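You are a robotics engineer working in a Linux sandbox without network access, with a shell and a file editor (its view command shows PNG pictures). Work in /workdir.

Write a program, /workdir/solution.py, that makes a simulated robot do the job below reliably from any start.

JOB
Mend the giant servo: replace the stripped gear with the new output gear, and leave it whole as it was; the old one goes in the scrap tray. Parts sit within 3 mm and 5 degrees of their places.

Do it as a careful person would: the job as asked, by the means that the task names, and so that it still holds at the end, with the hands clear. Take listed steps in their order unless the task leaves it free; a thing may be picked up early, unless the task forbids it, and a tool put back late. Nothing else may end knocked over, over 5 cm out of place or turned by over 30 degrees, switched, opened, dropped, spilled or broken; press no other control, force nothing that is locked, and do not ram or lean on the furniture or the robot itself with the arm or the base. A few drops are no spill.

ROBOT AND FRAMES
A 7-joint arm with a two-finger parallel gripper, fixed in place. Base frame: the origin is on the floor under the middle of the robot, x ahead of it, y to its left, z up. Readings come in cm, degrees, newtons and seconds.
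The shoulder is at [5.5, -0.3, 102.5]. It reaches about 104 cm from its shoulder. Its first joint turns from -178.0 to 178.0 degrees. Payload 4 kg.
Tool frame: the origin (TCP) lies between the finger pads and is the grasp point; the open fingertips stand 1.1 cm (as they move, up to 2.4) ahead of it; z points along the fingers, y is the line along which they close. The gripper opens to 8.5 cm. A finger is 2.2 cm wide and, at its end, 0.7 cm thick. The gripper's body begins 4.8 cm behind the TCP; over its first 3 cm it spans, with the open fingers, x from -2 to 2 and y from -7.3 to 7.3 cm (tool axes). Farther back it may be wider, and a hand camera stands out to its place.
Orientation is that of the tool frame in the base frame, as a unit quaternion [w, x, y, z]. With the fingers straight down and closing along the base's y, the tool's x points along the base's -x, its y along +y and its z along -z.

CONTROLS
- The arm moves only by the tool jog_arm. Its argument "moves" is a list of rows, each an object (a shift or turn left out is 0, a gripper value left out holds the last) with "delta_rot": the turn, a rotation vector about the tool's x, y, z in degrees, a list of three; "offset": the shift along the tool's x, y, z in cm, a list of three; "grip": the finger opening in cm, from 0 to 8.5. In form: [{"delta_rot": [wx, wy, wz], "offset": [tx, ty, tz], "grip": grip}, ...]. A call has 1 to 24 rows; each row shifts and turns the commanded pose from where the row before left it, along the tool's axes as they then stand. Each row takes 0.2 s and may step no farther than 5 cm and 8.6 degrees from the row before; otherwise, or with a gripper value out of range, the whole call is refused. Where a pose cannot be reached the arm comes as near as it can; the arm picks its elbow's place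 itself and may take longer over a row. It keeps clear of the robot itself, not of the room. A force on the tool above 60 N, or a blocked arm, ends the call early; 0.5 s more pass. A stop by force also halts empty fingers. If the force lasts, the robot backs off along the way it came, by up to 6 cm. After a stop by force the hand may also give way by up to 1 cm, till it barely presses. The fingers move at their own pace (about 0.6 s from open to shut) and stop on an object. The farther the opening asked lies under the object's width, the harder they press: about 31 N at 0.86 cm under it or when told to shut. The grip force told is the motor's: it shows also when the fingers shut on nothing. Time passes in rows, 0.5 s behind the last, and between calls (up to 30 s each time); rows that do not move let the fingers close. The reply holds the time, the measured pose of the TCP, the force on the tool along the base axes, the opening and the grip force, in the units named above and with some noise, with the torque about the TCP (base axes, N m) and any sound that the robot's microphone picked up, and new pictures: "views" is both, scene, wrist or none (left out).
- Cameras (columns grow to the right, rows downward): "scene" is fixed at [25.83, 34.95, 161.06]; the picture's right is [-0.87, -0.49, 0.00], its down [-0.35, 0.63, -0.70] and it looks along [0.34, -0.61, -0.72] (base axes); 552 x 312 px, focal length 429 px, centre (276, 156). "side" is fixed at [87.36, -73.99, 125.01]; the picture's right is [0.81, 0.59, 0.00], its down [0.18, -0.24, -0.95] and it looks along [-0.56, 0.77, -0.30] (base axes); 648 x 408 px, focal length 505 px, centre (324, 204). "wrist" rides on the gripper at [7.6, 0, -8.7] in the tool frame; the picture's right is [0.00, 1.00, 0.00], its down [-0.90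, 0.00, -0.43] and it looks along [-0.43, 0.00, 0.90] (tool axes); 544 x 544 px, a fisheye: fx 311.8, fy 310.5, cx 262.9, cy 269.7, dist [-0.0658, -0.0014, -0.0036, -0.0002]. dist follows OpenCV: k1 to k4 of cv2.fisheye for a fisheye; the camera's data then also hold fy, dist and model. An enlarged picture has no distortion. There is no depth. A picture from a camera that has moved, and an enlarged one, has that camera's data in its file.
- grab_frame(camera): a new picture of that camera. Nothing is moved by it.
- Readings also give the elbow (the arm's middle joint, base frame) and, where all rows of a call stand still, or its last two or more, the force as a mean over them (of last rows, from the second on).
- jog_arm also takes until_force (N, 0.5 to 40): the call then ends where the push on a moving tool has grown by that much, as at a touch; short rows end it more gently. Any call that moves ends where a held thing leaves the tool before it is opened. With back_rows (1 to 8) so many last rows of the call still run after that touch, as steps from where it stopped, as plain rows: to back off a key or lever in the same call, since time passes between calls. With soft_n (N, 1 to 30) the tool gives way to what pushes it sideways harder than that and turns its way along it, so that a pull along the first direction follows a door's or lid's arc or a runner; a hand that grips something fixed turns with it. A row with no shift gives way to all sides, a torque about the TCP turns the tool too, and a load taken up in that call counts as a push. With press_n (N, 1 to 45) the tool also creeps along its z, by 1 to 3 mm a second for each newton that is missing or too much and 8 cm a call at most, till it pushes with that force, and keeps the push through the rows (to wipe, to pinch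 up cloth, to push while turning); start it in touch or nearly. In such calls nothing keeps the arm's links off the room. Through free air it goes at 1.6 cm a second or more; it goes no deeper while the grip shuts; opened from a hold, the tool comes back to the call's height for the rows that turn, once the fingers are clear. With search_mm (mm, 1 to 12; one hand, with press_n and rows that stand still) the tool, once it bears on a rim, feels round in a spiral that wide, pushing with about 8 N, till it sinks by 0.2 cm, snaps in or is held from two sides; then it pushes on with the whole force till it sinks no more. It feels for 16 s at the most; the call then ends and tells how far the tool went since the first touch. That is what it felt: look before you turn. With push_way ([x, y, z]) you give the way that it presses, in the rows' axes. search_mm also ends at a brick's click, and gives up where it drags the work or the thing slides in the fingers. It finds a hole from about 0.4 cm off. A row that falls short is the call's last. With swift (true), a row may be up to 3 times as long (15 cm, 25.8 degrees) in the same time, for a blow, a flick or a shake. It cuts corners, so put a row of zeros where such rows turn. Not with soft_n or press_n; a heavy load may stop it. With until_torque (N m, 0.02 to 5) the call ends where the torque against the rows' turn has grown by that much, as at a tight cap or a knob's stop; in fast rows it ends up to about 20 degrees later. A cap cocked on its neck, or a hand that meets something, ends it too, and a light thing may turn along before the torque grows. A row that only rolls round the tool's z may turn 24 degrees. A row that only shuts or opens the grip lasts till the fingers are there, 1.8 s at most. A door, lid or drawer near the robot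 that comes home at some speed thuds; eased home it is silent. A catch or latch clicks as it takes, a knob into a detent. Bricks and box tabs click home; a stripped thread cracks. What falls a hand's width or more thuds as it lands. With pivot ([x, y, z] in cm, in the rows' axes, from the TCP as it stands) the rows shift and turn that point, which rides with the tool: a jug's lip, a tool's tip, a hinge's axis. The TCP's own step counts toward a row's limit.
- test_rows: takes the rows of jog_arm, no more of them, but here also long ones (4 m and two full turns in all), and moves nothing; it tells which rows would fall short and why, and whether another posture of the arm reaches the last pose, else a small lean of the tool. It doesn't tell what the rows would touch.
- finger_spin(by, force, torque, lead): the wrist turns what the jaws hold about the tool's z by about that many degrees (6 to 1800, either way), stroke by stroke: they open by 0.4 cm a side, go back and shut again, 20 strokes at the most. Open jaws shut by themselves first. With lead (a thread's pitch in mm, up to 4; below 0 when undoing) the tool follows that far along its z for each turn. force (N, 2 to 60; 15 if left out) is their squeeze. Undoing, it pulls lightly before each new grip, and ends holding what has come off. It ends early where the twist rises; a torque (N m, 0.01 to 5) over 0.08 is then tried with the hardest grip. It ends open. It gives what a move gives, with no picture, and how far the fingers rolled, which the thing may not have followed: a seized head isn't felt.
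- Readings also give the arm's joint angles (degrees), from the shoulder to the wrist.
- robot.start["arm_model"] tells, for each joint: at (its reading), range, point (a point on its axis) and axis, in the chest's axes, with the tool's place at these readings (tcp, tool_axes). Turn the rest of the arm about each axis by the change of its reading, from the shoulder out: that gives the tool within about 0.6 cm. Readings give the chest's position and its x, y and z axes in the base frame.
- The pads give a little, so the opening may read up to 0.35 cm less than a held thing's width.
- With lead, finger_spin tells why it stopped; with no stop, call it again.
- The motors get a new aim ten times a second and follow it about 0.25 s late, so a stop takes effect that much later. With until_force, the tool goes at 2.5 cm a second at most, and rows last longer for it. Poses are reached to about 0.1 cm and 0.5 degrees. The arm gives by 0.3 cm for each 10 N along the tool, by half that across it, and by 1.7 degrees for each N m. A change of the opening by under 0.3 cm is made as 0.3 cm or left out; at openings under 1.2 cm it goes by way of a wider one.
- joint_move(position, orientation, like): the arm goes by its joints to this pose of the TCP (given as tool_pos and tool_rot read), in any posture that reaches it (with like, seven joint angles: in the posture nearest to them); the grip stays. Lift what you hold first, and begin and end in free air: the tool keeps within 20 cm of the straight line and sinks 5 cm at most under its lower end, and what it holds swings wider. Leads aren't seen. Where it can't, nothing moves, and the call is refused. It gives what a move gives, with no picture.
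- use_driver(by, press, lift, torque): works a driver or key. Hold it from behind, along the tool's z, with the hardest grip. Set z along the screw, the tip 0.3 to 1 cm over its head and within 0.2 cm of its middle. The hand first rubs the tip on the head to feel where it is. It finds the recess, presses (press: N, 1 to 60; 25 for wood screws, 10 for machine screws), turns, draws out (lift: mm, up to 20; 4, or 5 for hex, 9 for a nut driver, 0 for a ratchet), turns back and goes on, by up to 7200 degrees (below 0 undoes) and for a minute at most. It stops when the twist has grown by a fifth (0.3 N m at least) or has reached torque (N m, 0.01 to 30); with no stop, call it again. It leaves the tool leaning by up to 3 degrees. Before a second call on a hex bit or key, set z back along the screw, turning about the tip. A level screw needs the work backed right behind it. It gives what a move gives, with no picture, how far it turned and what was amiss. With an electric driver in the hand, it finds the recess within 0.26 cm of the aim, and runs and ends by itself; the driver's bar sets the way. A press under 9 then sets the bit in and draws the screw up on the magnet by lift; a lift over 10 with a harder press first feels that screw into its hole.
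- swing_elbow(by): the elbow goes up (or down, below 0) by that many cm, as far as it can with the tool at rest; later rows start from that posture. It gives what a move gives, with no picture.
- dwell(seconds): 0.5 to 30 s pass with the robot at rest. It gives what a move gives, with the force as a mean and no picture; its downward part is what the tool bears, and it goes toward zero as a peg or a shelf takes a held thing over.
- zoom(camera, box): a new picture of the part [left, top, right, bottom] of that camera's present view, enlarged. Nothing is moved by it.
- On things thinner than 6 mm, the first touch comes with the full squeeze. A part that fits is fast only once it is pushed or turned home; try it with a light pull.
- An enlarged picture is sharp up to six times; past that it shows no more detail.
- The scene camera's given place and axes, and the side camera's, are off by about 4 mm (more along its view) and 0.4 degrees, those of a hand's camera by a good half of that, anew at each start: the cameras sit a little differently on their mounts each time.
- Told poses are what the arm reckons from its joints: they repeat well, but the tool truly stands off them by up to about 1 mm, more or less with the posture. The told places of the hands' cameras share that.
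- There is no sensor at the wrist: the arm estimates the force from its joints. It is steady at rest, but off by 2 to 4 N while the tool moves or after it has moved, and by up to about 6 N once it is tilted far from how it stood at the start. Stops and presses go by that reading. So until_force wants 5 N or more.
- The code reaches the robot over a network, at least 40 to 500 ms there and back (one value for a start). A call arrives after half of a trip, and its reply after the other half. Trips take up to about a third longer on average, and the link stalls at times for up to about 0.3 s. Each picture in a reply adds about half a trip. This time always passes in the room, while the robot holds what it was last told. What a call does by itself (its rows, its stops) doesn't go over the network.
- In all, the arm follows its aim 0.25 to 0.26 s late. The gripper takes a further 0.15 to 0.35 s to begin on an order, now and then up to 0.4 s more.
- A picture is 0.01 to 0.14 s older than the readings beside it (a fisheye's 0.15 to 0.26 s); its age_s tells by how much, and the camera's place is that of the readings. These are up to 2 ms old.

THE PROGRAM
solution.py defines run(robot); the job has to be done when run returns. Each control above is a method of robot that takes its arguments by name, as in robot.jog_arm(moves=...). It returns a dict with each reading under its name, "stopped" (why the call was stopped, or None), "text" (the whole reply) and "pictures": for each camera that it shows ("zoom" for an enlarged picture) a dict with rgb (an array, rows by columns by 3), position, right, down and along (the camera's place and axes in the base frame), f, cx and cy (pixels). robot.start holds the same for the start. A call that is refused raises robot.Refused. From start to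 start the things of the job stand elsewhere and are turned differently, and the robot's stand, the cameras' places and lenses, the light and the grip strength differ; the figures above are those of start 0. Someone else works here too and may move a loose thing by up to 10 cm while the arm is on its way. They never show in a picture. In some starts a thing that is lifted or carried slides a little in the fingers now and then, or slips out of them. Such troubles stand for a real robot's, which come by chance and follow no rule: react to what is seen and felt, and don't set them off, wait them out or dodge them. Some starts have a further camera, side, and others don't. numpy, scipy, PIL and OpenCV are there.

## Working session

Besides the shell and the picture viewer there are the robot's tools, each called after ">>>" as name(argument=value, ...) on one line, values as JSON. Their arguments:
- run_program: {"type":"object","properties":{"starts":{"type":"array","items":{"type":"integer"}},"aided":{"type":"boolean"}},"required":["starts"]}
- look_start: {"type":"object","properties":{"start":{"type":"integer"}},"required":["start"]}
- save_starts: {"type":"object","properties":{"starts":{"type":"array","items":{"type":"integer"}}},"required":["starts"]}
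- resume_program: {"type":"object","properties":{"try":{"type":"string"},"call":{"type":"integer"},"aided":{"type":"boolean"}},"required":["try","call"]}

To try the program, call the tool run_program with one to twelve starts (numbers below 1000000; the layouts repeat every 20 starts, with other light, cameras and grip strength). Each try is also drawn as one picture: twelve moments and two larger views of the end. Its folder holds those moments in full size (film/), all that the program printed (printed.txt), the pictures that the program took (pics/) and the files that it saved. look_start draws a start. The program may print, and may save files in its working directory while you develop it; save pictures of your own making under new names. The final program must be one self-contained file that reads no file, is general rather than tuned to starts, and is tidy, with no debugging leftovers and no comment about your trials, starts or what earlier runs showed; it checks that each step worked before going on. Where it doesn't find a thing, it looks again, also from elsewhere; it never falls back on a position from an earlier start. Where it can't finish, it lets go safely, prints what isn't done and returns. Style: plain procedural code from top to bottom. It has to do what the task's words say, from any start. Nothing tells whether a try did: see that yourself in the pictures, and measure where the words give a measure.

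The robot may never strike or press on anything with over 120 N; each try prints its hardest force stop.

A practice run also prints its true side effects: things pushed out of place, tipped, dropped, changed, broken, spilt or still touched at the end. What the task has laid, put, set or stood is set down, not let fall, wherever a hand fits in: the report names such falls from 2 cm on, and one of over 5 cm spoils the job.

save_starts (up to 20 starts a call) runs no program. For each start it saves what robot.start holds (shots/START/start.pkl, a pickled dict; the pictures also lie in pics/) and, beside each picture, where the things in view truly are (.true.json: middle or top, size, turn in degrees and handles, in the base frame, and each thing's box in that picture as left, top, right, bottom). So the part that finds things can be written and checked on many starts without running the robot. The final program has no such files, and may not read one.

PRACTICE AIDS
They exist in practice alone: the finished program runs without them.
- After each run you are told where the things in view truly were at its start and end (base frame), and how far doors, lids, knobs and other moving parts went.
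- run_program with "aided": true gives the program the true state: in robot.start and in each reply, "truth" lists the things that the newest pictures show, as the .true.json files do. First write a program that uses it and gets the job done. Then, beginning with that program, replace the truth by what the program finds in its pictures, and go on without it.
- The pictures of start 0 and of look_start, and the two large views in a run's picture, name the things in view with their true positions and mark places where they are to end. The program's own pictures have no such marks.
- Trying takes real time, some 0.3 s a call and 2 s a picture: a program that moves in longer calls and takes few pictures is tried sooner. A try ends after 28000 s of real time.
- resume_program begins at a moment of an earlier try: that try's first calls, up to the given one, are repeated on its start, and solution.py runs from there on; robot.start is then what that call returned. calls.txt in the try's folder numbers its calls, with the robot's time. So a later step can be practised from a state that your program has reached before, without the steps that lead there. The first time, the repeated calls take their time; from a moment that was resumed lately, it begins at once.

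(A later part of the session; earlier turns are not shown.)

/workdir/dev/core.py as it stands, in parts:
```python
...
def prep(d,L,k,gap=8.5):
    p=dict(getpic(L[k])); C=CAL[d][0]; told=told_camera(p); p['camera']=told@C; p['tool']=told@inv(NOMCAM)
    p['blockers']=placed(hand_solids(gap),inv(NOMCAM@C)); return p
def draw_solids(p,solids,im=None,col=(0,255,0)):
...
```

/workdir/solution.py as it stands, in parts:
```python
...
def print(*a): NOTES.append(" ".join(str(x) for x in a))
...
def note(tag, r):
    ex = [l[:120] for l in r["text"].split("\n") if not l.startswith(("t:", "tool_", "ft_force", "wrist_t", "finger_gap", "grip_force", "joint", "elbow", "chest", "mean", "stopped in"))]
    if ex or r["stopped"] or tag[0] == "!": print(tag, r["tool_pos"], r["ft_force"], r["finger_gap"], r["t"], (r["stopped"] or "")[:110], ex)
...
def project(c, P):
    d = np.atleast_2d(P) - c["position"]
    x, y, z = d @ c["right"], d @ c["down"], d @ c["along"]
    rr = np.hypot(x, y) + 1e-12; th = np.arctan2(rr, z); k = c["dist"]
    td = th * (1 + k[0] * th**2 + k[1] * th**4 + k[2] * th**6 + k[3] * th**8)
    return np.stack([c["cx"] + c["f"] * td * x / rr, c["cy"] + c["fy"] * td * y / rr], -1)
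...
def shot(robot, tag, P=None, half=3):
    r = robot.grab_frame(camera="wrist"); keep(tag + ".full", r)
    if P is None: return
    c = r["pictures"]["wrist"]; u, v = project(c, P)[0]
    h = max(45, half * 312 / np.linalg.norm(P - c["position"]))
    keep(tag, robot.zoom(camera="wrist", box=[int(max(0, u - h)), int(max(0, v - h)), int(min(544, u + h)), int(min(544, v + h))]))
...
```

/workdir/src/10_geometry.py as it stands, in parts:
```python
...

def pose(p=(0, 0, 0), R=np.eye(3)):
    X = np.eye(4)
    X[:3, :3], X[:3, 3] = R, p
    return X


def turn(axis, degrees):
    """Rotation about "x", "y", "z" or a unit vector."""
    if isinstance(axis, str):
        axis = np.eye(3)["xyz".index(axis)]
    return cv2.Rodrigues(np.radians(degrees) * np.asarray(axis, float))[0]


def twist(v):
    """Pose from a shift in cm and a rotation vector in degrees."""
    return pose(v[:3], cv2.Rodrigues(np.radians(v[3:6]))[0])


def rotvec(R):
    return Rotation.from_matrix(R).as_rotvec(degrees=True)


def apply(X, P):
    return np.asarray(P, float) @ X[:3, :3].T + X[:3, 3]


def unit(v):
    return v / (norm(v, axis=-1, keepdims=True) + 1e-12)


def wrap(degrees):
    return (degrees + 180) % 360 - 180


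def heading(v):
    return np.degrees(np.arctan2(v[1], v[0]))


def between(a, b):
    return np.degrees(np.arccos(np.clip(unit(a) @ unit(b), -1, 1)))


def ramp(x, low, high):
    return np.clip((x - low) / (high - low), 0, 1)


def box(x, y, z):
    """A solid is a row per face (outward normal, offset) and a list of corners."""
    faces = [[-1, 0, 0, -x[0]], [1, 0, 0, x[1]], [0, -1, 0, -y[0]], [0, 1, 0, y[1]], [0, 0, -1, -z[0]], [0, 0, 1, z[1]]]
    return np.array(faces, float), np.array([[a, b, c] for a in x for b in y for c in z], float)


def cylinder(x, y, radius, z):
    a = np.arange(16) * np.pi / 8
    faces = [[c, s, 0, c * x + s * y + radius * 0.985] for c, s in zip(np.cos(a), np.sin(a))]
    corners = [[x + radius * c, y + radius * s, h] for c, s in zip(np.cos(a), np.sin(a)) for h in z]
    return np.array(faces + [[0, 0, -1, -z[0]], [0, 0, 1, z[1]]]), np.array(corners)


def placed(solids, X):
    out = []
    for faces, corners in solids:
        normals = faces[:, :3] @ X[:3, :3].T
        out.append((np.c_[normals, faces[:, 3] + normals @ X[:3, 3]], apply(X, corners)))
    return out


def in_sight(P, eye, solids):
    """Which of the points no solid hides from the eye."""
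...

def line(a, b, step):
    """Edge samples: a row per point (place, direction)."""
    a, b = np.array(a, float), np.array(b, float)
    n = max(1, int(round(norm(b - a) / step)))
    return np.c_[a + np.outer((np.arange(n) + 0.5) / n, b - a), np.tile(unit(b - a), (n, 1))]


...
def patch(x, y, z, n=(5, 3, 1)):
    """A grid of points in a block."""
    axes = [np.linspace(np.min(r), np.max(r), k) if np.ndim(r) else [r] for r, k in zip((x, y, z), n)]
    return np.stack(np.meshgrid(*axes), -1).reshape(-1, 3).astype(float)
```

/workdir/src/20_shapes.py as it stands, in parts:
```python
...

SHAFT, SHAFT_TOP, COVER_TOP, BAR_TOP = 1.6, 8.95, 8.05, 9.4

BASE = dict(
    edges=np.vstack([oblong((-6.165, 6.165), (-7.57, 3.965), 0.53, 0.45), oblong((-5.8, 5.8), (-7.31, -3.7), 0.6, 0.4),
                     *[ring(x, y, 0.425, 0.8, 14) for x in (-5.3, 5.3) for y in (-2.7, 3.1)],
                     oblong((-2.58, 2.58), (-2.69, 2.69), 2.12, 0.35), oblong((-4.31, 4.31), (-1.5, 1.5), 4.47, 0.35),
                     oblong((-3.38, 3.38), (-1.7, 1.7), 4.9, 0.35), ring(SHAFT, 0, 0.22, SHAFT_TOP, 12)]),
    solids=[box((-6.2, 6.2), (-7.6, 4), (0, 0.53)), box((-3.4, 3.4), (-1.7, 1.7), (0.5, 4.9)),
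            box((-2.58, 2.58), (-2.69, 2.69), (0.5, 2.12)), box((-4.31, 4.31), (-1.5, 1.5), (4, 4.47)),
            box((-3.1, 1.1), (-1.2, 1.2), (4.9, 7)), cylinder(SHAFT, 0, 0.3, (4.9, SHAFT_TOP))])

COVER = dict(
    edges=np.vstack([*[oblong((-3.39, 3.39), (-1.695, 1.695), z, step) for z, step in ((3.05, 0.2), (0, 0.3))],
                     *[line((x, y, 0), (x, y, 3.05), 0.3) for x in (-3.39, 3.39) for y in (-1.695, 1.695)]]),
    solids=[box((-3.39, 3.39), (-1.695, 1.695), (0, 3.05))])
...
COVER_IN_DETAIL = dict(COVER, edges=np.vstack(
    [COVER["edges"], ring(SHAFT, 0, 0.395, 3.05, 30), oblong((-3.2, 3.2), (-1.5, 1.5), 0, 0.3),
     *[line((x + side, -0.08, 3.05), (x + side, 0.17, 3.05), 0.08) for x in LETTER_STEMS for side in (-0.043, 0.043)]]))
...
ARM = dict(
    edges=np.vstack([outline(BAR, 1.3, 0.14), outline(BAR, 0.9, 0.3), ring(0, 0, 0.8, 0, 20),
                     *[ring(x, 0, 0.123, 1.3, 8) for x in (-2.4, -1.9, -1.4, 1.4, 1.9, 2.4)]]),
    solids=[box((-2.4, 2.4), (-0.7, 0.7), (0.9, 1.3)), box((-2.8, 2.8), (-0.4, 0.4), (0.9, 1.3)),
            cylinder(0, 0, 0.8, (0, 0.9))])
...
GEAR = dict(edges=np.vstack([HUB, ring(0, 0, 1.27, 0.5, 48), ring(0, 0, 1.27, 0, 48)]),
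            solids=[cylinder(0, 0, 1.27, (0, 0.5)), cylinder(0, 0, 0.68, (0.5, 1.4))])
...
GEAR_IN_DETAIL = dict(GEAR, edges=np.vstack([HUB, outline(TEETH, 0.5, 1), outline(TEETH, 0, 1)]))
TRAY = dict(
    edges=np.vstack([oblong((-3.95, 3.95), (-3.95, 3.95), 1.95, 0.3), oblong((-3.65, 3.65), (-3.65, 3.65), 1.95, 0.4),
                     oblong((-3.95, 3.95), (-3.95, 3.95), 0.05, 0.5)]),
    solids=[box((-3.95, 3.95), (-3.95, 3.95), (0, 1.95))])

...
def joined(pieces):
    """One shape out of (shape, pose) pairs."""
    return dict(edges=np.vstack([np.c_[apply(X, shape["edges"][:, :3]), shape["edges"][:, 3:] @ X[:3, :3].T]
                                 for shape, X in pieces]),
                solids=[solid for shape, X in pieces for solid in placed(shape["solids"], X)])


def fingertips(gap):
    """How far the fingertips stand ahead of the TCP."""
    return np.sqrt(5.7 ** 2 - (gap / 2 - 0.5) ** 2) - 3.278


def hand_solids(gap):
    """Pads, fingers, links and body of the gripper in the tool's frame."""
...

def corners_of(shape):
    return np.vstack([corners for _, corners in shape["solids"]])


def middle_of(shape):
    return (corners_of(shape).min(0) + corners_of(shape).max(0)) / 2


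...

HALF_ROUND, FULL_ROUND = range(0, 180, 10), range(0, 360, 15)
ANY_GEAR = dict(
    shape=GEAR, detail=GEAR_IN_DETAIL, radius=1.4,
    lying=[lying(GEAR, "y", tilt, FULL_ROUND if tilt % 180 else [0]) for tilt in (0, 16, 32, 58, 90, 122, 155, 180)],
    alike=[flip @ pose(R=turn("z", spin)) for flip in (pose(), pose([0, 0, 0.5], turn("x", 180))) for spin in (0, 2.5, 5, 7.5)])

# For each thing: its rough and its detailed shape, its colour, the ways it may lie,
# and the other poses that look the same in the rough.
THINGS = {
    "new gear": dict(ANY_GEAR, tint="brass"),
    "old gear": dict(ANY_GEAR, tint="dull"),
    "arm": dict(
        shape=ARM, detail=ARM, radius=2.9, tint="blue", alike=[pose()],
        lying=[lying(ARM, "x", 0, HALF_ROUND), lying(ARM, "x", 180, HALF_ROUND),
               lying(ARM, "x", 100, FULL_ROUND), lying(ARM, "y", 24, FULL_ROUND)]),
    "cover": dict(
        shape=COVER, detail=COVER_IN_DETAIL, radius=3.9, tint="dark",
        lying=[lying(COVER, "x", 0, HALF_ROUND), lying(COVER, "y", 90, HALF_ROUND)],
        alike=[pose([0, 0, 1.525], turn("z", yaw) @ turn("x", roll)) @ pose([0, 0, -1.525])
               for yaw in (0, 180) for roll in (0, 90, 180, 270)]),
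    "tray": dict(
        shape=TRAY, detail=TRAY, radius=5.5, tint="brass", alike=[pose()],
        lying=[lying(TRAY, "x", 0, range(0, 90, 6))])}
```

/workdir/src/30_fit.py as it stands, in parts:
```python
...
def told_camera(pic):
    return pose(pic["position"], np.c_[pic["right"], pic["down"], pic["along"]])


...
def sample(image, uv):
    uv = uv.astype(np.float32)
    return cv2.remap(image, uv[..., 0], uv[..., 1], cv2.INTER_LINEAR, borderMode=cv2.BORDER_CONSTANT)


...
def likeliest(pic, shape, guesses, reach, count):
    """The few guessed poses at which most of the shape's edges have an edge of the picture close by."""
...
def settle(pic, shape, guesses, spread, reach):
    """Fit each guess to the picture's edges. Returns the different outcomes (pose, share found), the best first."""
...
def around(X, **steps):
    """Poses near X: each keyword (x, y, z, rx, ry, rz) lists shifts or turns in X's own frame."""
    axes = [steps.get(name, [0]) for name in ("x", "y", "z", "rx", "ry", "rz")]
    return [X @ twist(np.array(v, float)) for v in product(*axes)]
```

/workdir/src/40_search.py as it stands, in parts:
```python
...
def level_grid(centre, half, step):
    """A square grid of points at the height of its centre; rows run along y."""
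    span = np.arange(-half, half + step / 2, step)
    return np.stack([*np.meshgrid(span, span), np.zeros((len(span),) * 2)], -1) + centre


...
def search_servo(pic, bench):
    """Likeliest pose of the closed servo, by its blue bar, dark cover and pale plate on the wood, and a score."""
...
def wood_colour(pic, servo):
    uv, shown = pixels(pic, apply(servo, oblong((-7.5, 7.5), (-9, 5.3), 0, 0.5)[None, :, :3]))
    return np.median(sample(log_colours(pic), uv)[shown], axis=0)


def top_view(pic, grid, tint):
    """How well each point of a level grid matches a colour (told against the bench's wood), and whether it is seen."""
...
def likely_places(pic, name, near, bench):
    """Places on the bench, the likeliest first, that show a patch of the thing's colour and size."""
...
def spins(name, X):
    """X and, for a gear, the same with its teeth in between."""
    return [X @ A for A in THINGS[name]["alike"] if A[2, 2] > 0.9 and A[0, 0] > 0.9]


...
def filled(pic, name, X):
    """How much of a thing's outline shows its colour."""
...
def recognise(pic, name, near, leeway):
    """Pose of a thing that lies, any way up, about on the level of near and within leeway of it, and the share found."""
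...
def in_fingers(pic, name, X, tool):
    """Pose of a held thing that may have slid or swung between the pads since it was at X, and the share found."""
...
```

View /workdir/dev/s.png

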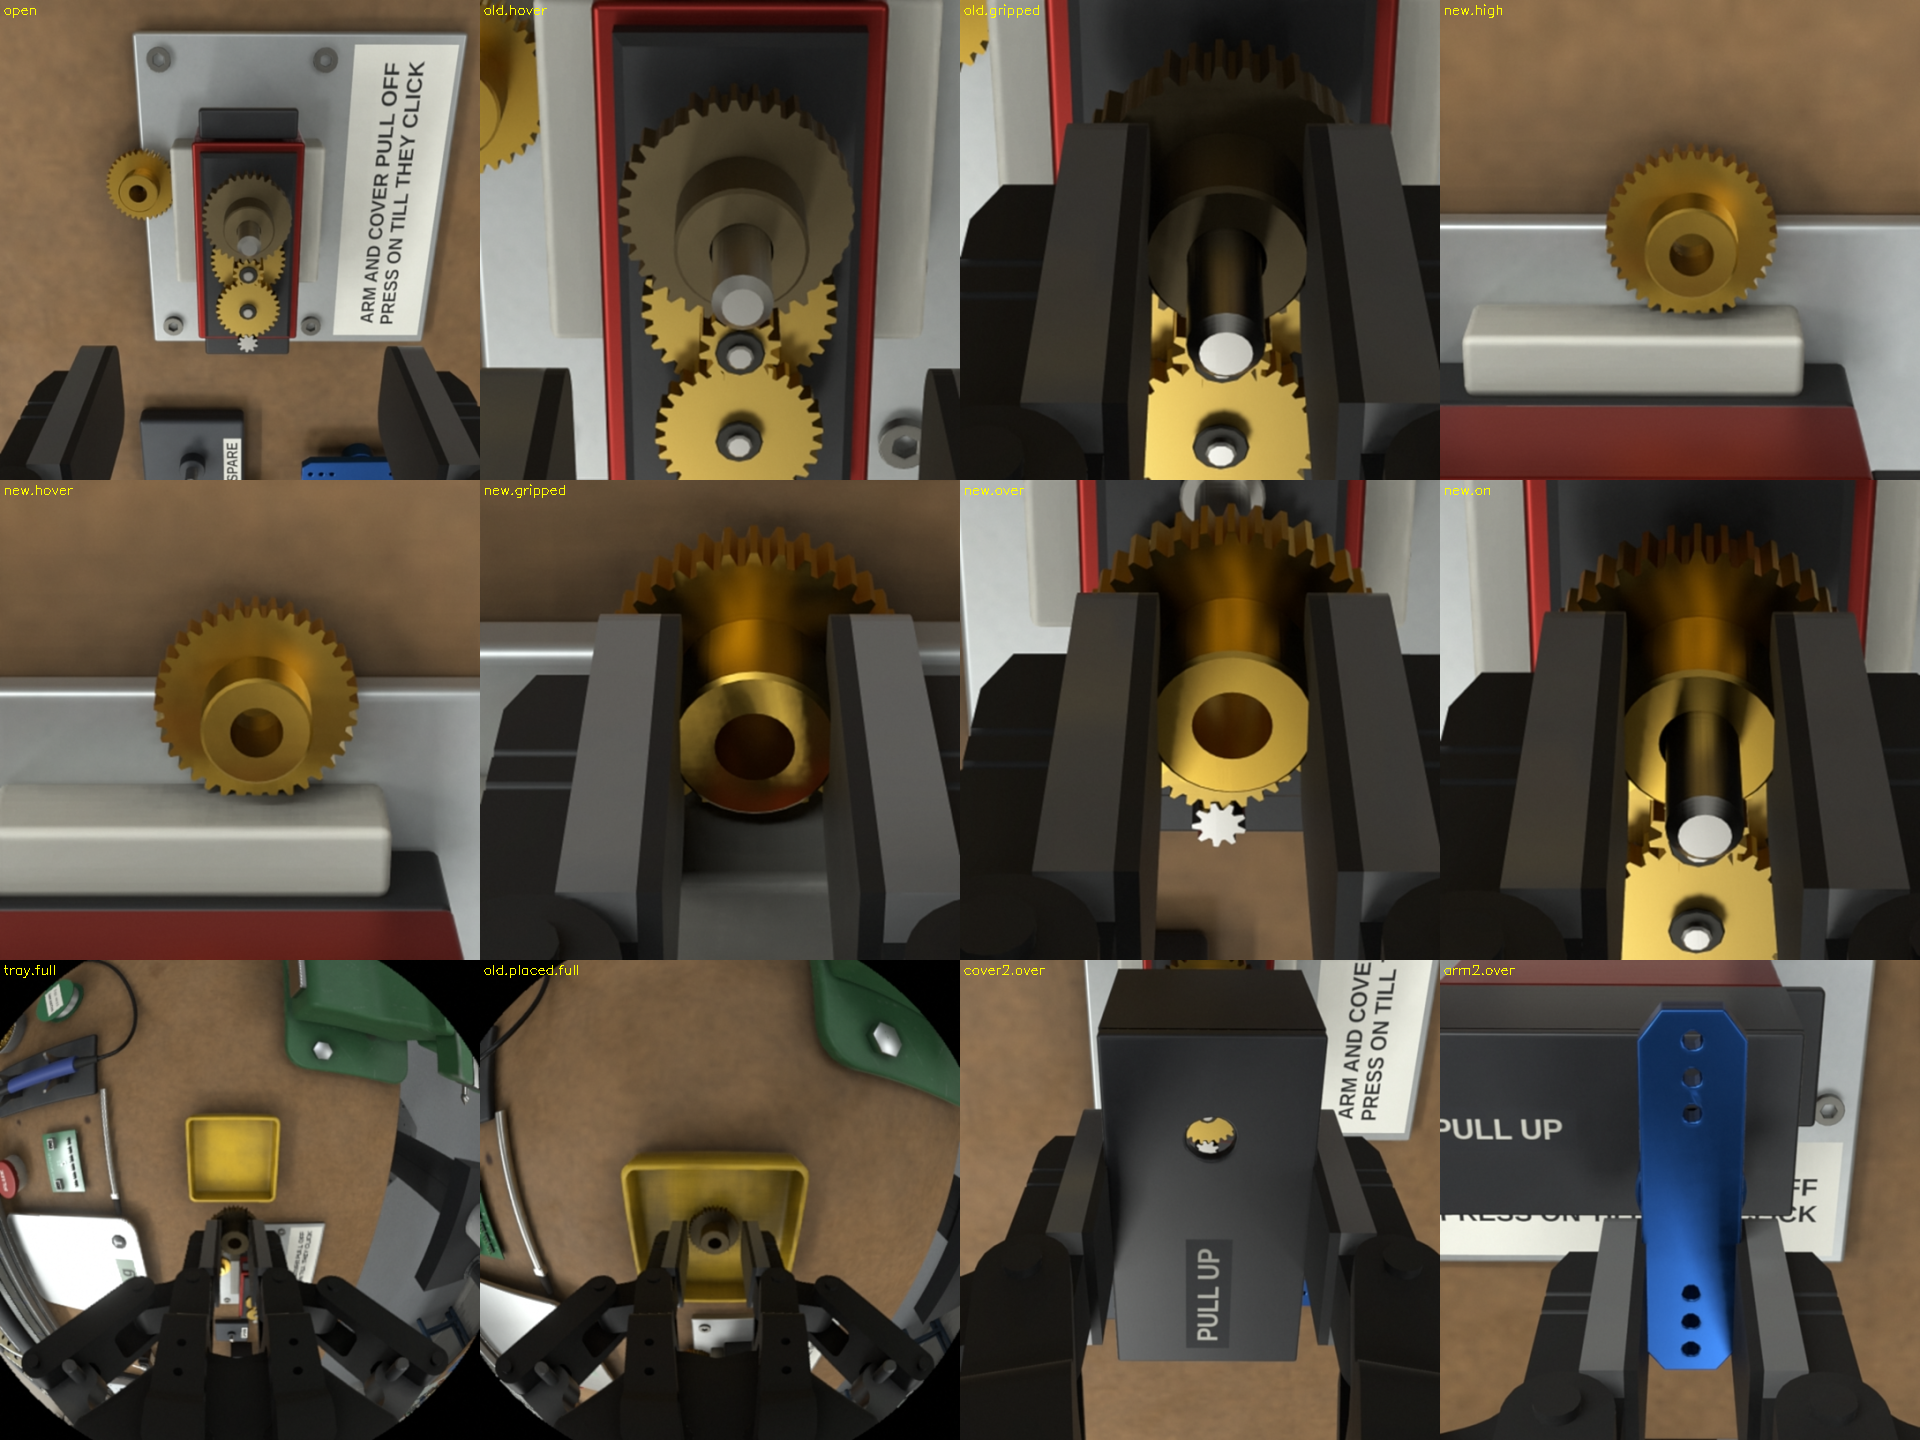

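```bash
cd /workdir && python3 - <<'E'
import re
def sub(f,a,b):
    s=open(f).read(); assert s.count(a)==1,(f,a,s.count(a)); open(f,'w').write(s.replace(a,b))
f='src/20_shapes.py'
sub(f,'''            box((-3.1, 1.1), (-1.2, 1.2), (4.9, 7)), cylinder(SHAFT, 0, 0.3, (4.9, SHAFT_TOP))])''',
'''            box((-3.1, 1.1), (-1.2, 1.2), (4.9, 6.3)), box((-2.4, 0.3), (-0.5, 0.5), (4.9, 7.4)),
            cylinder(SHAFT, 0, 0.3, (4.9, SHAFT_TOP))])''')
sub(f,'''    solids=[box((-3.95, 3.95), (-3.95, 3.95), (0, 1.95))])''',
'''    solids=[box((-3.95, 3.95), (-3.95, 3.95), (0, TRAY_FLOOR)),
            *[box(*sides, (0, 1.95)) for wall in ((-3.95, -3.65), (3.65, 3.95))
              for sides in ((wall, (-3.95, 3.95)), ((-3.95, 3.95), wall))]])''')
sub(f,'SHAFT, SHAFT_TOP, COVER_TOP, BAR_TOP = 1.6, 8.95, 8.05, 9.4','SHAFT, SHAFT_TOP, COVER_TOP, BAR_TOP, TRAY_FLOOR = 1.6, 8.95, 8.05, 9.4, 0.4')
sub(f,'''def corners_of(shape):''','''CAMERA_AND_WRIST = [box((3, 10.5), (-2, 2), (-14, -7.8)), cylinder(0, 0, 4.7, (-30, -10))]


def corners_of(shape):''')
s=open(f).read()
s=s[:s.index('HALF_ROUND, FULL_ROUND')]+'''HALF_ROUND, FULL_ROUND = range(0, 180, 10), range(0, 360, 15)

# shape, detail: the rough and the detailed shape; lying: the ways it may lie; alike: other poses that look the same
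# in the rough; period: the turn after which it looks the same in detail; tips, width: where the fingertips take it
# and how wide it is there; mouth: the height in it that first meets the servo when it is put on.
ANY_GEAR = dict(
    shape=GEAR, detail=GEAR_IN_DETAIL, radius=1.4, period=10, tips=(0, 0.73), width=1.35, mouth=0,
    lying=[lying(GEAR, "y", tilt, FULL_ROUND if tilt % 180 else [0]) for tilt in (0, 16, 32, 58, 90, 122, 155, 180)],
    alike=[flip @ pose(R=turn("z", spin)) for flip in (pose(), pose([0, 0, 0.5], turn("x", 180))) for spin in (0, 2.5, 5, 7.5)])
THINGS = {
    "new gear": dict(ANY_GEAR, tint="brass"),
    "old gear": dict(ANY_GEAR, tint="dull"),
    "arm": dict(
        shape=ARM, detail=ARM, radius=2.9, period=180, tips=(-1.6, 0.38), width=1.4, mouth=0, tint="blue",
        lying=[lying(ARM, "x", 0, HALF_ROUND), lying(ARM, "x", 180, HALF_ROUND),
               lying(ARM, "x", 100, FULL_ROUND), lying(ARM, "y", 24, FULL_ROUND)],
        alike=[pose()]),
    "cover": dict(
        shape=COVER, detail=COVER_IN_DETAIL, radius=3.9, period=360, tips=(0, 1.0), width=3.4, mouth=2.1, tint="dark",
        lying=[lying(COVER, "x", 0, HALF_ROUND), lying(COVER, "y", 90, HALF_ROUND)],
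        alike=[pose([0, 0, 1.525], turn("z", yaw) @ turn("x", roll)) @ pose([0, 0, -1.525])
               for yaw in (0, 180) for roll in (0, 90, 180, 270)]),
    "tray": dict(
        shape=TRAY, detail=TRAY, radius=5.5, period=90, tint="brass",
        lying=[lying(TRAY, "x", 0, range(0, 90, 6))],
        alike=[pose()])}


def underside(name, X):
    return apply(X, corners_of(THINGS[name]["shape"]))[:, 2].min()


def centre_of(name, X):
    return apply(X, middle_of(THINGS[name]["shape"]))
'''
open(f,'w').write(s)

f='src/10_geometry.py'
sub(f,'''def pose(p=(0, 0, 0), R=np.eye(3)):''','''UP = np.array([0.0, 0.0, 1.0])


def pose(p=(0, 0, 0), R=np.eye(3)):''')
sub(f,'''def ramp(x, low, high):''','''def tilt_of(X):
    return between(X[:3, 2], UP)


def apart(X, Y):
    """The distance and the angle between two poses."""
    return norm(X[:3, 3] - Y[:3, 3]), norm(rotvec(X[:3, :3].T @ Y[:3, :3]))


def raised(X, height):
    return pose(height * UP) @ X


def backed(T, distance):
    return T @ pose([0, 0, -distance])


def levelled(X):
    return pose(X[:3, 3], turn("z", heading(X[:3, 0])))


def ramp(x, low, high):''')
sub(f,'''def line(a, b, step):''','''def clearance(P, solids):
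    """About how far the nearest of the points stays outside the solids."""
    return min((P @ faces[:, :3].T - faces[:, 3]).max(1).min() for faces, _ in solids)


def line(a, b, step):''')
E
cat > src/50_motion.py <<'E'
# ---------------------------------------------------------------- moving the arm

DOWN = np.diag([1.0, -1.0, -1.0])
STILL = {"offset": [0, 0, 0]}
TRAVEL_HEIGHT, HOVER = 14.5, 4.5


def tool_pose(job):
    w, x, y, z = job["reading"]["tool_rot"]
    return pose(job["reading"]["tool_pos"], Rotation.from_quat([x, y, z, w]).as_matrix())


def bearing(job, point):
    return heading(point - job["shoulder"])


def posture(job, T):
    """What a pose asks of the arm with its elbow up: its stretch, and the roll, bend and turn of its wrist."""
    upper, fore, hand = job["links"]
    wrist = backed(T, hand)[:3, 3] - job["shoulder"]
    stretch, side = norm(wrist), unit(np.cross(UP, wrist))
    sag = np.arccos(np.clip((stretch ** 2 + fore ** 2 - upper ** 2) / (2 * stretch * fore), -1, 1))
    forearm = turn(side, np.degrees(sag)) @ wrist
    hinge = np.cross(forearm, T[:3, 2])
    return stretch, between(hinge, side), between(forearm, T[:3, 2]), heading([-hinge @ T[:3, 1], hinge @ T[:3, 0]])


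def within_reach(job, T):
    stretch, roll, bend, _ = posture(job, T)
    return 30 < stretch < sum(job["links"][:2]) - 1.2 and roll < 100 and 20 < bend < 113


def aimed(job, point, R, distance=0.0):
    """The tool pointing at a point from a distance, turned as R but leaning outward as far as reach demands."""
    axis = unit(np.cross(point - job["shoulder"], UP))
    for lean in range(0, 60, 2):
        T = backed(pose(point, turn(axis, lean) @ R), distance)
        if within_reach(job, T):
            return T
    return backed(pose(point, R), distance)


def lose(job):
    """Note that the held thing has left the fingers, and where."""
    job["lost"].add(job["held"])
    job["at"][job["held"]] = tool_pose(job) @ job["in_hand"]
    job["held"] = None


def jog(job, rows, **options):
    """Run rows, note what they did to the held thing, and tell whether they ran to their end."""
    for first in range(0, len(rows), 24):
        reply = job["reading"] = job["robot"].jog_arm(moves=rows[first:first + 24], **options)
        job["clicked"] |= any(line.startswith("heard") and ("snap" in line or "click" in line)
                              for line in reply["text"].splitlines())
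        if job["held"] and reply["finger_gap"] < 0.5 * job["width"]:
            lose(job)
            return False
        if reply["stopped"]:
            return False
    return True


def move(job, T, step=4.0, **options):
    """Go straight to a pose, turning the way round that keeps the last joint in its range."""
    P = tool_pose(job)
    joint = job["reading"]["joint angles"][6]
    swing = wrap(heading(T[:3, 1]) - heading(P[:3, 1]))
    needed = (wrap(bearing(job, T[:3, 3]) - bearing(job, P[:3, 3]))
              + posture(job, T)[3] - joint - wrap(posture(job, P)[3] - joint))
    swing += 360 * round((needed - swing) / 360)
    tilt = rotvec((turn("z", swing) @ P[:3, :3]).T @ T[:3, :3])
    shift = T[:3, 3] - P[:3, 3]
    n = int(max(1, np.ceil(norm(shift) / step), np.ceil((abs(swing) + norm(tilt)) / 7)))
    turns = [turn("z", swing * i / n) @ P[:3, :3] @ twist(np.r_[0, 0, 0, tilt * i / n])[:3, :3] for i in range(n + 1)]
    rows = [{"offset": (A.T @ shift / n).tolist(), "delta_rot": rotvec(A.T @ B).tolist()} for A, B in zip(turns, turns[1:])]
    return jog(job, rows + [STILL] * 2, **options)


def touch(job, T):
    """Go slowly toward a pose and tell whether something was met on the way."""
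    return not move(job, T, 0.22, until_force=6)


def set_fingers(job, opening):
    jog(job, [{"grip": float(min(opening, 8.5))}, STILL])


def travel(job, T):
    """Go to a pose by way of a height that clears the things on the bench, and tell whether it was reached."""
    P, level, step = tool_pose(job), job["bench"] + TRAVEL_HEIGHT, 2.5 if job["held"] else 4.0
    stops = []
    if norm((T - P)[:2, 3]) > 1.5 or apart(P, T)[1] > 12:
        stops = [aimed(job, np.r_[X[:2, 3], level], X[:3, :3]) for X in (P, T) if X[2, 3] < level - 0.5]
    return all(move(job, X, step) for X in stops + [T]) and np.all(apart(tool_pose(job), T) < np.array([1.5, 5]))
E
cat > src/60_looking.py <<'E'
# ---------------------------------------------------------------- looking with the hand's camera

def servo_shape(job, omit=None):
    """The servo with the parts that are on it, in its own frame."""
    return joined([(BASE, pose())] + [(THINGS[name]["shape"], job["seats"][name]) for name in sorted(job["mounted"] - {omit})])


def camera_at(job, T):
    return T @ job["mount"] @ job["camera_fix"]


def look(job, point=None, half=0.0, at=None):
    """A picture of what lies within half of a point, or the whole view, for measuring the thing named by at."""
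    tool = tool_pose(job)
    if point is None:
        pic = dict(job["robot"].grab_frame(camera="wrist")["pictures"]["wrist"])
    else:
        Q = apply(inv(camera_at(job, tool)), point)
        size = np.array(job["lens"]["rgb"].shape[1::-1])
        r = np.clip(1.1 * job["lens"]["f"] * np.arctan(half / norm(Q)), 40, size.min() / 2)
        centre = np.clip(project(job["lens"], Q), r, size - r)
        frame = [int(v) for v in (*(centre - r), *(centre + r))]
        pic = dict(job["robot"].zoom(camera="wrist", box=frame)["pictures"]["zoom"])
    solids = placed(hand_solids(job["reading"]["finger_gap"]), tool)
    if job["held"] not in (None, at):
        solids += placed(THINGS[job["held"]]["shape"]["solids"], tool @ job["in_hand"])
    if at != "servo":
        solids += placed(servo_shape(job, at)["solids"], job["servo"])
    pic["camera"], pic["wood"] = told_camera(pic) @ job["camera_fix"], job["wood"]
    pic["blockers"] = placed(solids, inv(pic["camera"]))
    return pic


def survey(job):
    """Take the whole view, and note where it shows bare bench and where it shows anything else."""
    pic = look(job)
    wood, shown = top_view(pic, job["grid"], "wood")
    job["clutter"][shown] = wood[shown] < 0.5
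    return pic


def in_tray(job, point):
    return "tray" in job["at"] and np.abs(apply(inv(job["at"]["tray"]), point)[:2]).max() < 3.2


def level_at(job, point):
    """The spot under a point on the bench, on the servo's plate or in the tray."""
    x, y, _ = apply(inv(job["servo"]), point)
    height = 0.6 if abs(x) < 6.2 and -7.6 < y < 4 else TRAY_FLOOR if in_tray(job, point) else 0
    return np.r_[point[:2], job["bench"] + height]


def examine(job, name, X, leeway=2.5):
    """Look closely for a thing that should be at X. Notes and returns its pose, or notes it as lost."""
    thing, middle = THINGS[name], centre_of(name, X)
    pic = look(job, middle, thing["radius"] + leeway, name)
    Y, share = settle(pic, thing["detail"], spins(name, X), [0.3, 0.3, 0.3, 3, 3, 3], 0.2)[0]
    if share < 0.75:
        Y, share = max((Y, share), recognise(pic, name, np.r_[middle[:2], underside(name, X)], leeway), key=lambda fit: fit[1])
    if share < 0.55 or filled(pic, name, Y) < 0.5:
        job["lost"].add(name)
        return None
    former = job["at"].get(name, Y)[:3, 0]
    job["at"][name] = max(around(Y, rz=range(0, 360, thing["period"])), key=lambda Z: Z[:3, 0] @ former)
    job["lost"].discard(name)
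    return job["at"][name]


def overview(job, point, turned=0, distance=30):
    """A pose from which the hand's camera sees the bench round a point."""
    return aimed(job, point, turn("z", bearing(job, point) + turned) @ DOWN, distance)


def find(job, name):
    """Search for a thing: on the servo if it was last over it, then on the bench from all round."""
    last = job["at"].get(name, job["servo"])[:3, 3]
    if name in job["at"] and name in job["seats"] and norm((last - job["servo"][:3, 3])[:2]) < 4.5:
        seat = job["servo"] @ job["seats"][name]
        travel(job, overview(job, seat[:3, 3], 0, 10))
        if examine(job, name, seat) is not None:
            return
    set_fingers(job, 0 if job["held"] else 8.5)
    near = level_at(job, last)
    views = [overview(job, near, 0, 24)]
    views += [overview(job, apply(job["servo"], [x, y, 0]), turned)
              for x, y, turned in ((-12, 2, 80), (12, 2, -80), (0, -8, 0), (0, 12, 0))]
    for view in views:
        travel(job, view)
        for place in likely_places(survey(job), name, near, job["bench"])[:4]:
            foot = np.r_[place[:2], job["bench"]] if name == "tray" else level_at(job, place)
            if examine(job, name, pose(foot) @ THINGS[name]["lying"][0][0], 1.5) is not None:
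                return
    raise RuntimeError(f"the {name} is nowhere to be seen")


def check_servo(job):
    """The servo's pose as the camera sees it from here, which cancels the arm's own small errors."""
    pic = look(job, apply(job["servo"], [0, -1, 3]), 8, "servo")
    X, share = settle(pic, servo_shape(job), [job["servo"]], [0.15, 0.15, 0.1, 0.15, 0.15, 0.3], 0.2)[0]
    return X if share > 0.45 else job["servo"]


def check_grip(job):
    """Measure how the held thing sits in the fingers and tell whether it was seen there."""
    name, tool = job["held"], tool_pose(job)
    thing, X = THINGS[name], tool @ job["in_hand"]
    X, share = in_fingers(look(job, centre_of(name, X), thing["radius"] + 0.8, name), name, X, tool)
    if share < 0.4:
        return False
    H = inv(tool) @ X
    if name in ("arm", "cover") and abs(H[1, 1]) > 0.99:
        # Flat pads hold flat sides square, which the picture shows less surely than the top face.
        top = pose([0, 0, 2 * middle_of(thing["shape"])[2]])
        H = H @ top @ pose(R=turn("x", np.degrees(np.arctan(H[1, 2] / H[1, 1])))) @ inv(top)
    job["in_hand"] = H
    return True


def fit_servo(job, X):
    """A close picture of the closed servo, its pose there if it stands within a centimetre of X, and the share found."""
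    pic, shape = look(job, apply(X, [0, -1, 4]), 8.5, "servo"), servo_shape(job)
    steps = np.arange(-1.2, 1.3, 0.3)
    guesses = likeliest(pic, shape, around(X, x=steps, y=steps, z=[-0.6, 0, 0.6], rz=[-3, 0, 3]), 0.3, 6)
    return (pic, *settle(pic, shape, guesses, [0.4, 0.4, 0.6, 0.5, 0.5, 3], 0.3)[0])


def locate_servo(job):
    """Find the servo in the fixed cameras' pictures, or else by looking about, and then from above."""
    found = [search_servo(dict(pic, camera=told_camera(pic)), job["bench"]) for pic in job["robot"].start["pictures"].values()]
    places = [X[:3, 3] for X, score in sorted(found, key=lambda f: -f[1]) if score > 0.04]
    places += [np.r_[(job["shoulder"] + turn("z", a) @ [56, 0, 0])[:2], job["bench"]] for a in (0, -25, -50, 25, 50)]
    for place in places:
        travel(job, overview(job, place))
        pic = look(job, at="servo")
        X, score = search_servo(pic, job["bench"])
        if score > 0.15:
            _, X, share = fit_servo(job, X)
            if share > 0.45:
                job["servo"], job["wood"] = levelled(X), wood_colour(pic, X)
                job["grid"] = level_grid(np.r_[X[:2, 3], job["bench"]], 36, MAP_STEP)
                job["clutter"] = np.ones(job["grid"].shape[:2], bool)
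                return
    raise RuntimeError("the servo is nowhere to be seen")


def calibrate(job):
    """Fit the servo's pose and the camera's true seat on the hand to views from three sides and one touch."""
    centre = apply(job["servo"], [0, 0, 4])
    pics, seen = [], []
    for turned in (70, -70, 0):
        travel(job, overview(job, centre, turned, 15))
        pic, X, share = fit_servo(job, job["servo"])
        if share > 0.45:
            pics.append(pic)
            seen.append(inv(pic["camera"]) @ X)
    if len(pics) < 2:
        raise RuntimeError("the servo could not be measured")
    marks = patch((-4, 4), (-3, 3), (1, 9), (2, 2, 2))
    spread = np.array([0.4, 0.4, 0.4, 0.3, 0.3, 0.3, 2, 2, 2, 0.1, 0.1, 3])

    def misfit(x):
        views = [inv(pic["camera"] @ twist(x[:6])) @ job["servo"] @ twist(x[6:]) for pic in pics]
        return np.r_[np.ravel([apply(A, marks) - apply(B, marks) for A, B in zip(views, seen)]) / 0.1, x / spread]

    servo = levelled(job["servo"] @ twist(least_squares(misfit, np.zeros(12)).x[6:]))
    contact = pose(apply(servo, [-1.8, 0, COVER_TOP + fingertips(0)]), turn("z", bearing(job, centre)) @ DOWN)
    set_fingers(job, 0)
    if not (travel(job, raised(contact, 1.8)) and touch(job, raised(contact, -1.5))):
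        raise RuntimeError("the servo's cover was not felt where it was seen")
    job["servo"], spread[8] = raised(servo, tool_pose(job)[2, 3] - contact[2, 3]), 0.01
    move(job, raised(tool_pose(job), 4))
    x = least_squares(misfit, np.zeros(12)).x
    job["camera_fix"], job["servo"] = twist(x[:6]), levelled(job["servo"] @ twist(x[6:]))
    job["bench"] = job["grid"][..., 2] = job["servo"][2, 3]
E
cat > src/70_planning.py <<'E'
# ---------------------------------------------------------------- planning grips and places

MAP_STEP = 0.25


def loose_things(job, omit):
    return sorted(set(job["at"]) - job["mounted"] - job["lost"] - {omit})


def surroundings(job, omit):
    """All that is known to stand on the bench, but for one thing."""
    return joined([(servo_shape(job, omit), job["servo"])]
                  + [(THINGS[name]["shape"], job["at"][name]) for name in loose_things(job, omit)])


def cheapest(options, cost):
    """Of (price, option) pairs, the option whose price and further cost are least together; None if all cost infinity."""
    least, choice = np.inf, None
    for price, option in sorted(options, key=lambda pair: pair[0]):
        if price >= least:
            break
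        total = price + cost(option)
        if total < least:
            least, choice = total, option
    return choice


def hand_cost(job, T, opening, scene):
    """How awkward it is to bring the hand to a pose along its fingers; infinite where it cannot be done."""
    wrist = abs(posture(job, T)[3])
    if wrist > 160 or not all(within_reach(job, X) for X in (T, backed(T, HOVER), raised(T, 3))):
        return np.inf
    hand = hand_solids(opening) + CAMERA_AND_WRIST
    corners, marks = corners_of({"solids": hand}), np.vstack([scene["edges"][:, :3], corners_of(scene)])
    room = min(min(clearance(apply(X, corners), scene["solids"]), clearance(apply(inv(X), marks), hand))
               for X in (T, backed(T, 2)))
    points = apply(T, corners) - job["grid"][0, 0]
    if min(room, points[:, 2].min()) < 0.1:
        return np.inf
    over_clutter = sample(job["clutter"].astype(np.float32), points[None, :, :2] / MAP_STEP)[0]
    low = ramp(-points[:, 2], -4, -2) + 0.1 * ramp(-points[:, 2], -14, -8)
    return 3 * ramp(-room, -1, -0.1) + (wrist / 120) ** 2 + 0.1 * over_clutter @ low


def upright_grips(name):
    """Priced ways to take a thing that stands about upright: the tool's pose in its frame, and its width there."""
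    thing, is_round = THINGS[name], "gear" in name
    x, z = thing["tips"]
    stances = [(0, 0)] + [(lean, -0.5 * np.sign(lean) * is_round) for lean in (-22, -11, 11, 22)]
    stances += [(0, -0.45), (0, 0.45)] * is_round
    options = []
    for spin, (lean, shift) in product(range(0, 360, 15 if is_round else 180), stances):
        tips = pose([x + shift, 0, z + 1.1 * np.sin(np.radians(abs(lean)))], turn("y", lean) @ DOWN)
        G = pose(R=turn("z", spin)) @ backed(tips, fingertips(thing["width"]))
        options.append((abs(lean) / 5 + 2 * abs(shift), (G, thing["width"])))
    return options


def righting_grips(name, X):
    """Priced ways to take a fallen thing from two sides, with the hand leaning toward its top as far as may be."""
    point, widths = {"arm": ([0, 0, 1.1], {90: 5.6, 270: 5.6}),
                     "cover": ([0, 0, 1.5], {0: 3.4, 90: 6.8, 180: 3.4, 270: 6.8})}.get(
        name, ([0, 0, 0.25], dict.fromkeys(range(0, 360, 5), 2.6)))
    options = []
    for spin, width in widths.items():
        across = X[:3, :3] @ turn("z", spin)[:, 1]
        if abs(across[2]) > (0.05 if "gear" in name else 0.2):
            continue
        for lean, depth, shift in product(range(-60, 61, 5), (0.9, 0.6, 0.4), (0, -0.35, 0.35, -0.7, 0.7)):
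            along = turn(across, lean) @ unit(across * across[2] - UP)
            tips = pose(apply(X, point), np.c_[np.cross(across, along), across, along]) @ pose([shift, 0, depth])
            price = between(-along, X[:3, 2]) / 8 + abs(shift) + 2 * (0.9 - depth)
            options.append((price, (inv(X) @ backed(tips, fingertips(width)), width)))
    return options


def plan_seat(job, name, H, opening):
    """The part's seat on the servo, spun as suits the hand if it is a gear, when held as H; or None."""
    scene = surroundings(job, name)
    seats = around(job["seats"][name], rz=range(0, 360, 10) if "gear" in name else [0])
    return cheapest([(0, seat) for seat in seats], lambda seat: hand_cost(job, job["servo"] @ seat @ inv(H), opening, scene))


def plan_grip(job, name, refused):
    """The best grip on a thing as it lies now, other than near the refused poses of the tool."""
    X, scene, tool = job["at"][name], surroundings(job, name), tool_pose(job)
    marks = apply(X, corners_of(THINGS[name]["shape"])) + 0.1 * UP

    def cost(grip):
        G, width = grip
        T = X @ G
        awkward = hand_cost(job, T, width + 2, scene)
        if awkward == np.inf:
            return awkward
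        awkward += 5 * sum(shift < 1.5 and angle < 25 for shift, angle in (apart(T, bad) for bad in refused))
        awkward += 4 * np.mean(~in_sight(marks, camera_at(job, backed(T, HOVER))[:3, 3], scene["solids"]))
        if name in ("arm", "cover") and plan_seat(job, name, inv(G), width + 1.2) is None:
            awkward += 5
        return awkward + apart(T, tool)[1] / 200 + tilt_of(T @ pose(R=DOWN)) / 60

    grip = cheapest(upright_grips(name), cost) if tilt_of(X) < 45 else None
    grip = grip or cheapest(righting_grips(name, X), cost)
    if grip is None:
        raise RuntimeError(f"the {name} lies where the hand cannot take it")
    return grip


def plan_release(job, spot):
    """The tool's pose that stands the held thing on a spot as near to upright as may be, or None."""
    name, H, opening = job["held"], job["in_hand"], job["width"] + 1.2
    scene, tool = surroundings(job, name), tool_pose(job)
    fingers = corners_of({"solids": hand_solids(job["width"])})
    home = heading(job["seats"][name][:3, 0]) + heading(job["servo"][:3, 0])
    options = []
    for tilt, yaw in product(range(-120, 121, 5), range(0, 360, 15)):
        T = pose(R=turn("z", home + yaw) @ H[:3, :3].T @ turn("y", tilt))
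        if T[2, 2] < -0.48:
            fall = max(0.0, underside(name, T @ H) - apply(T, fingers)[:, 2].min() + 0.15)
            T = pose(spot - np.r_[centre_of(name, T @ H)[:2], underside(name, T @ H) - fall]) @ T
            options.append((abs(tilt) / 4 + 2 * fall + apart(T, tool)[1] / 90, T))
    return cheapest(options, lambda T: hand_cost(job, T, opening, scene))


def free_spots(job):
    """Bare spots of the bench for the held thing: roomy ones near the servo and within easy reach first."""
    name, grid = job["held"], job["grid"]
    clutter = cv2.medianBlur(job["clutter"].astype(np.uint8), 3)
    room = cv2.distanceTransform(np.pad(1 - clutter, 1), cv2.DIST_L2, 5)[1:-1, 1:-1] * MAP_STEP
    for other in loose_things(job, name):
        distance = norm((grid - centre_of(other, job["at"][other]))[..., :2], axis=2)
        room = np.minimum(room, distance - max(THINGS[other]["radius"], 3.5))
    reach = norm((grid - job["shoulder"])[..., :2], axis=2)
    price = (norm((grid - job["servo"][:3, 3])[..., :2], axis=2) / 6 + 2 * np.maximum(6 - room, 0)
             + np.maximum(abs(reach - 52) - 8, 0) / 2)
    price[room < max(THINGS[name]["radius"] + 0.3, 3)] = np.inf
    spots = []
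    while len(spots) < 6 and np.isfinite(price.min()):
        spots.append(grid.reshape(-1, 3)[price.argmin()])
        price[norm(grid - spots[-1], axis=2) < 4] = np.inf
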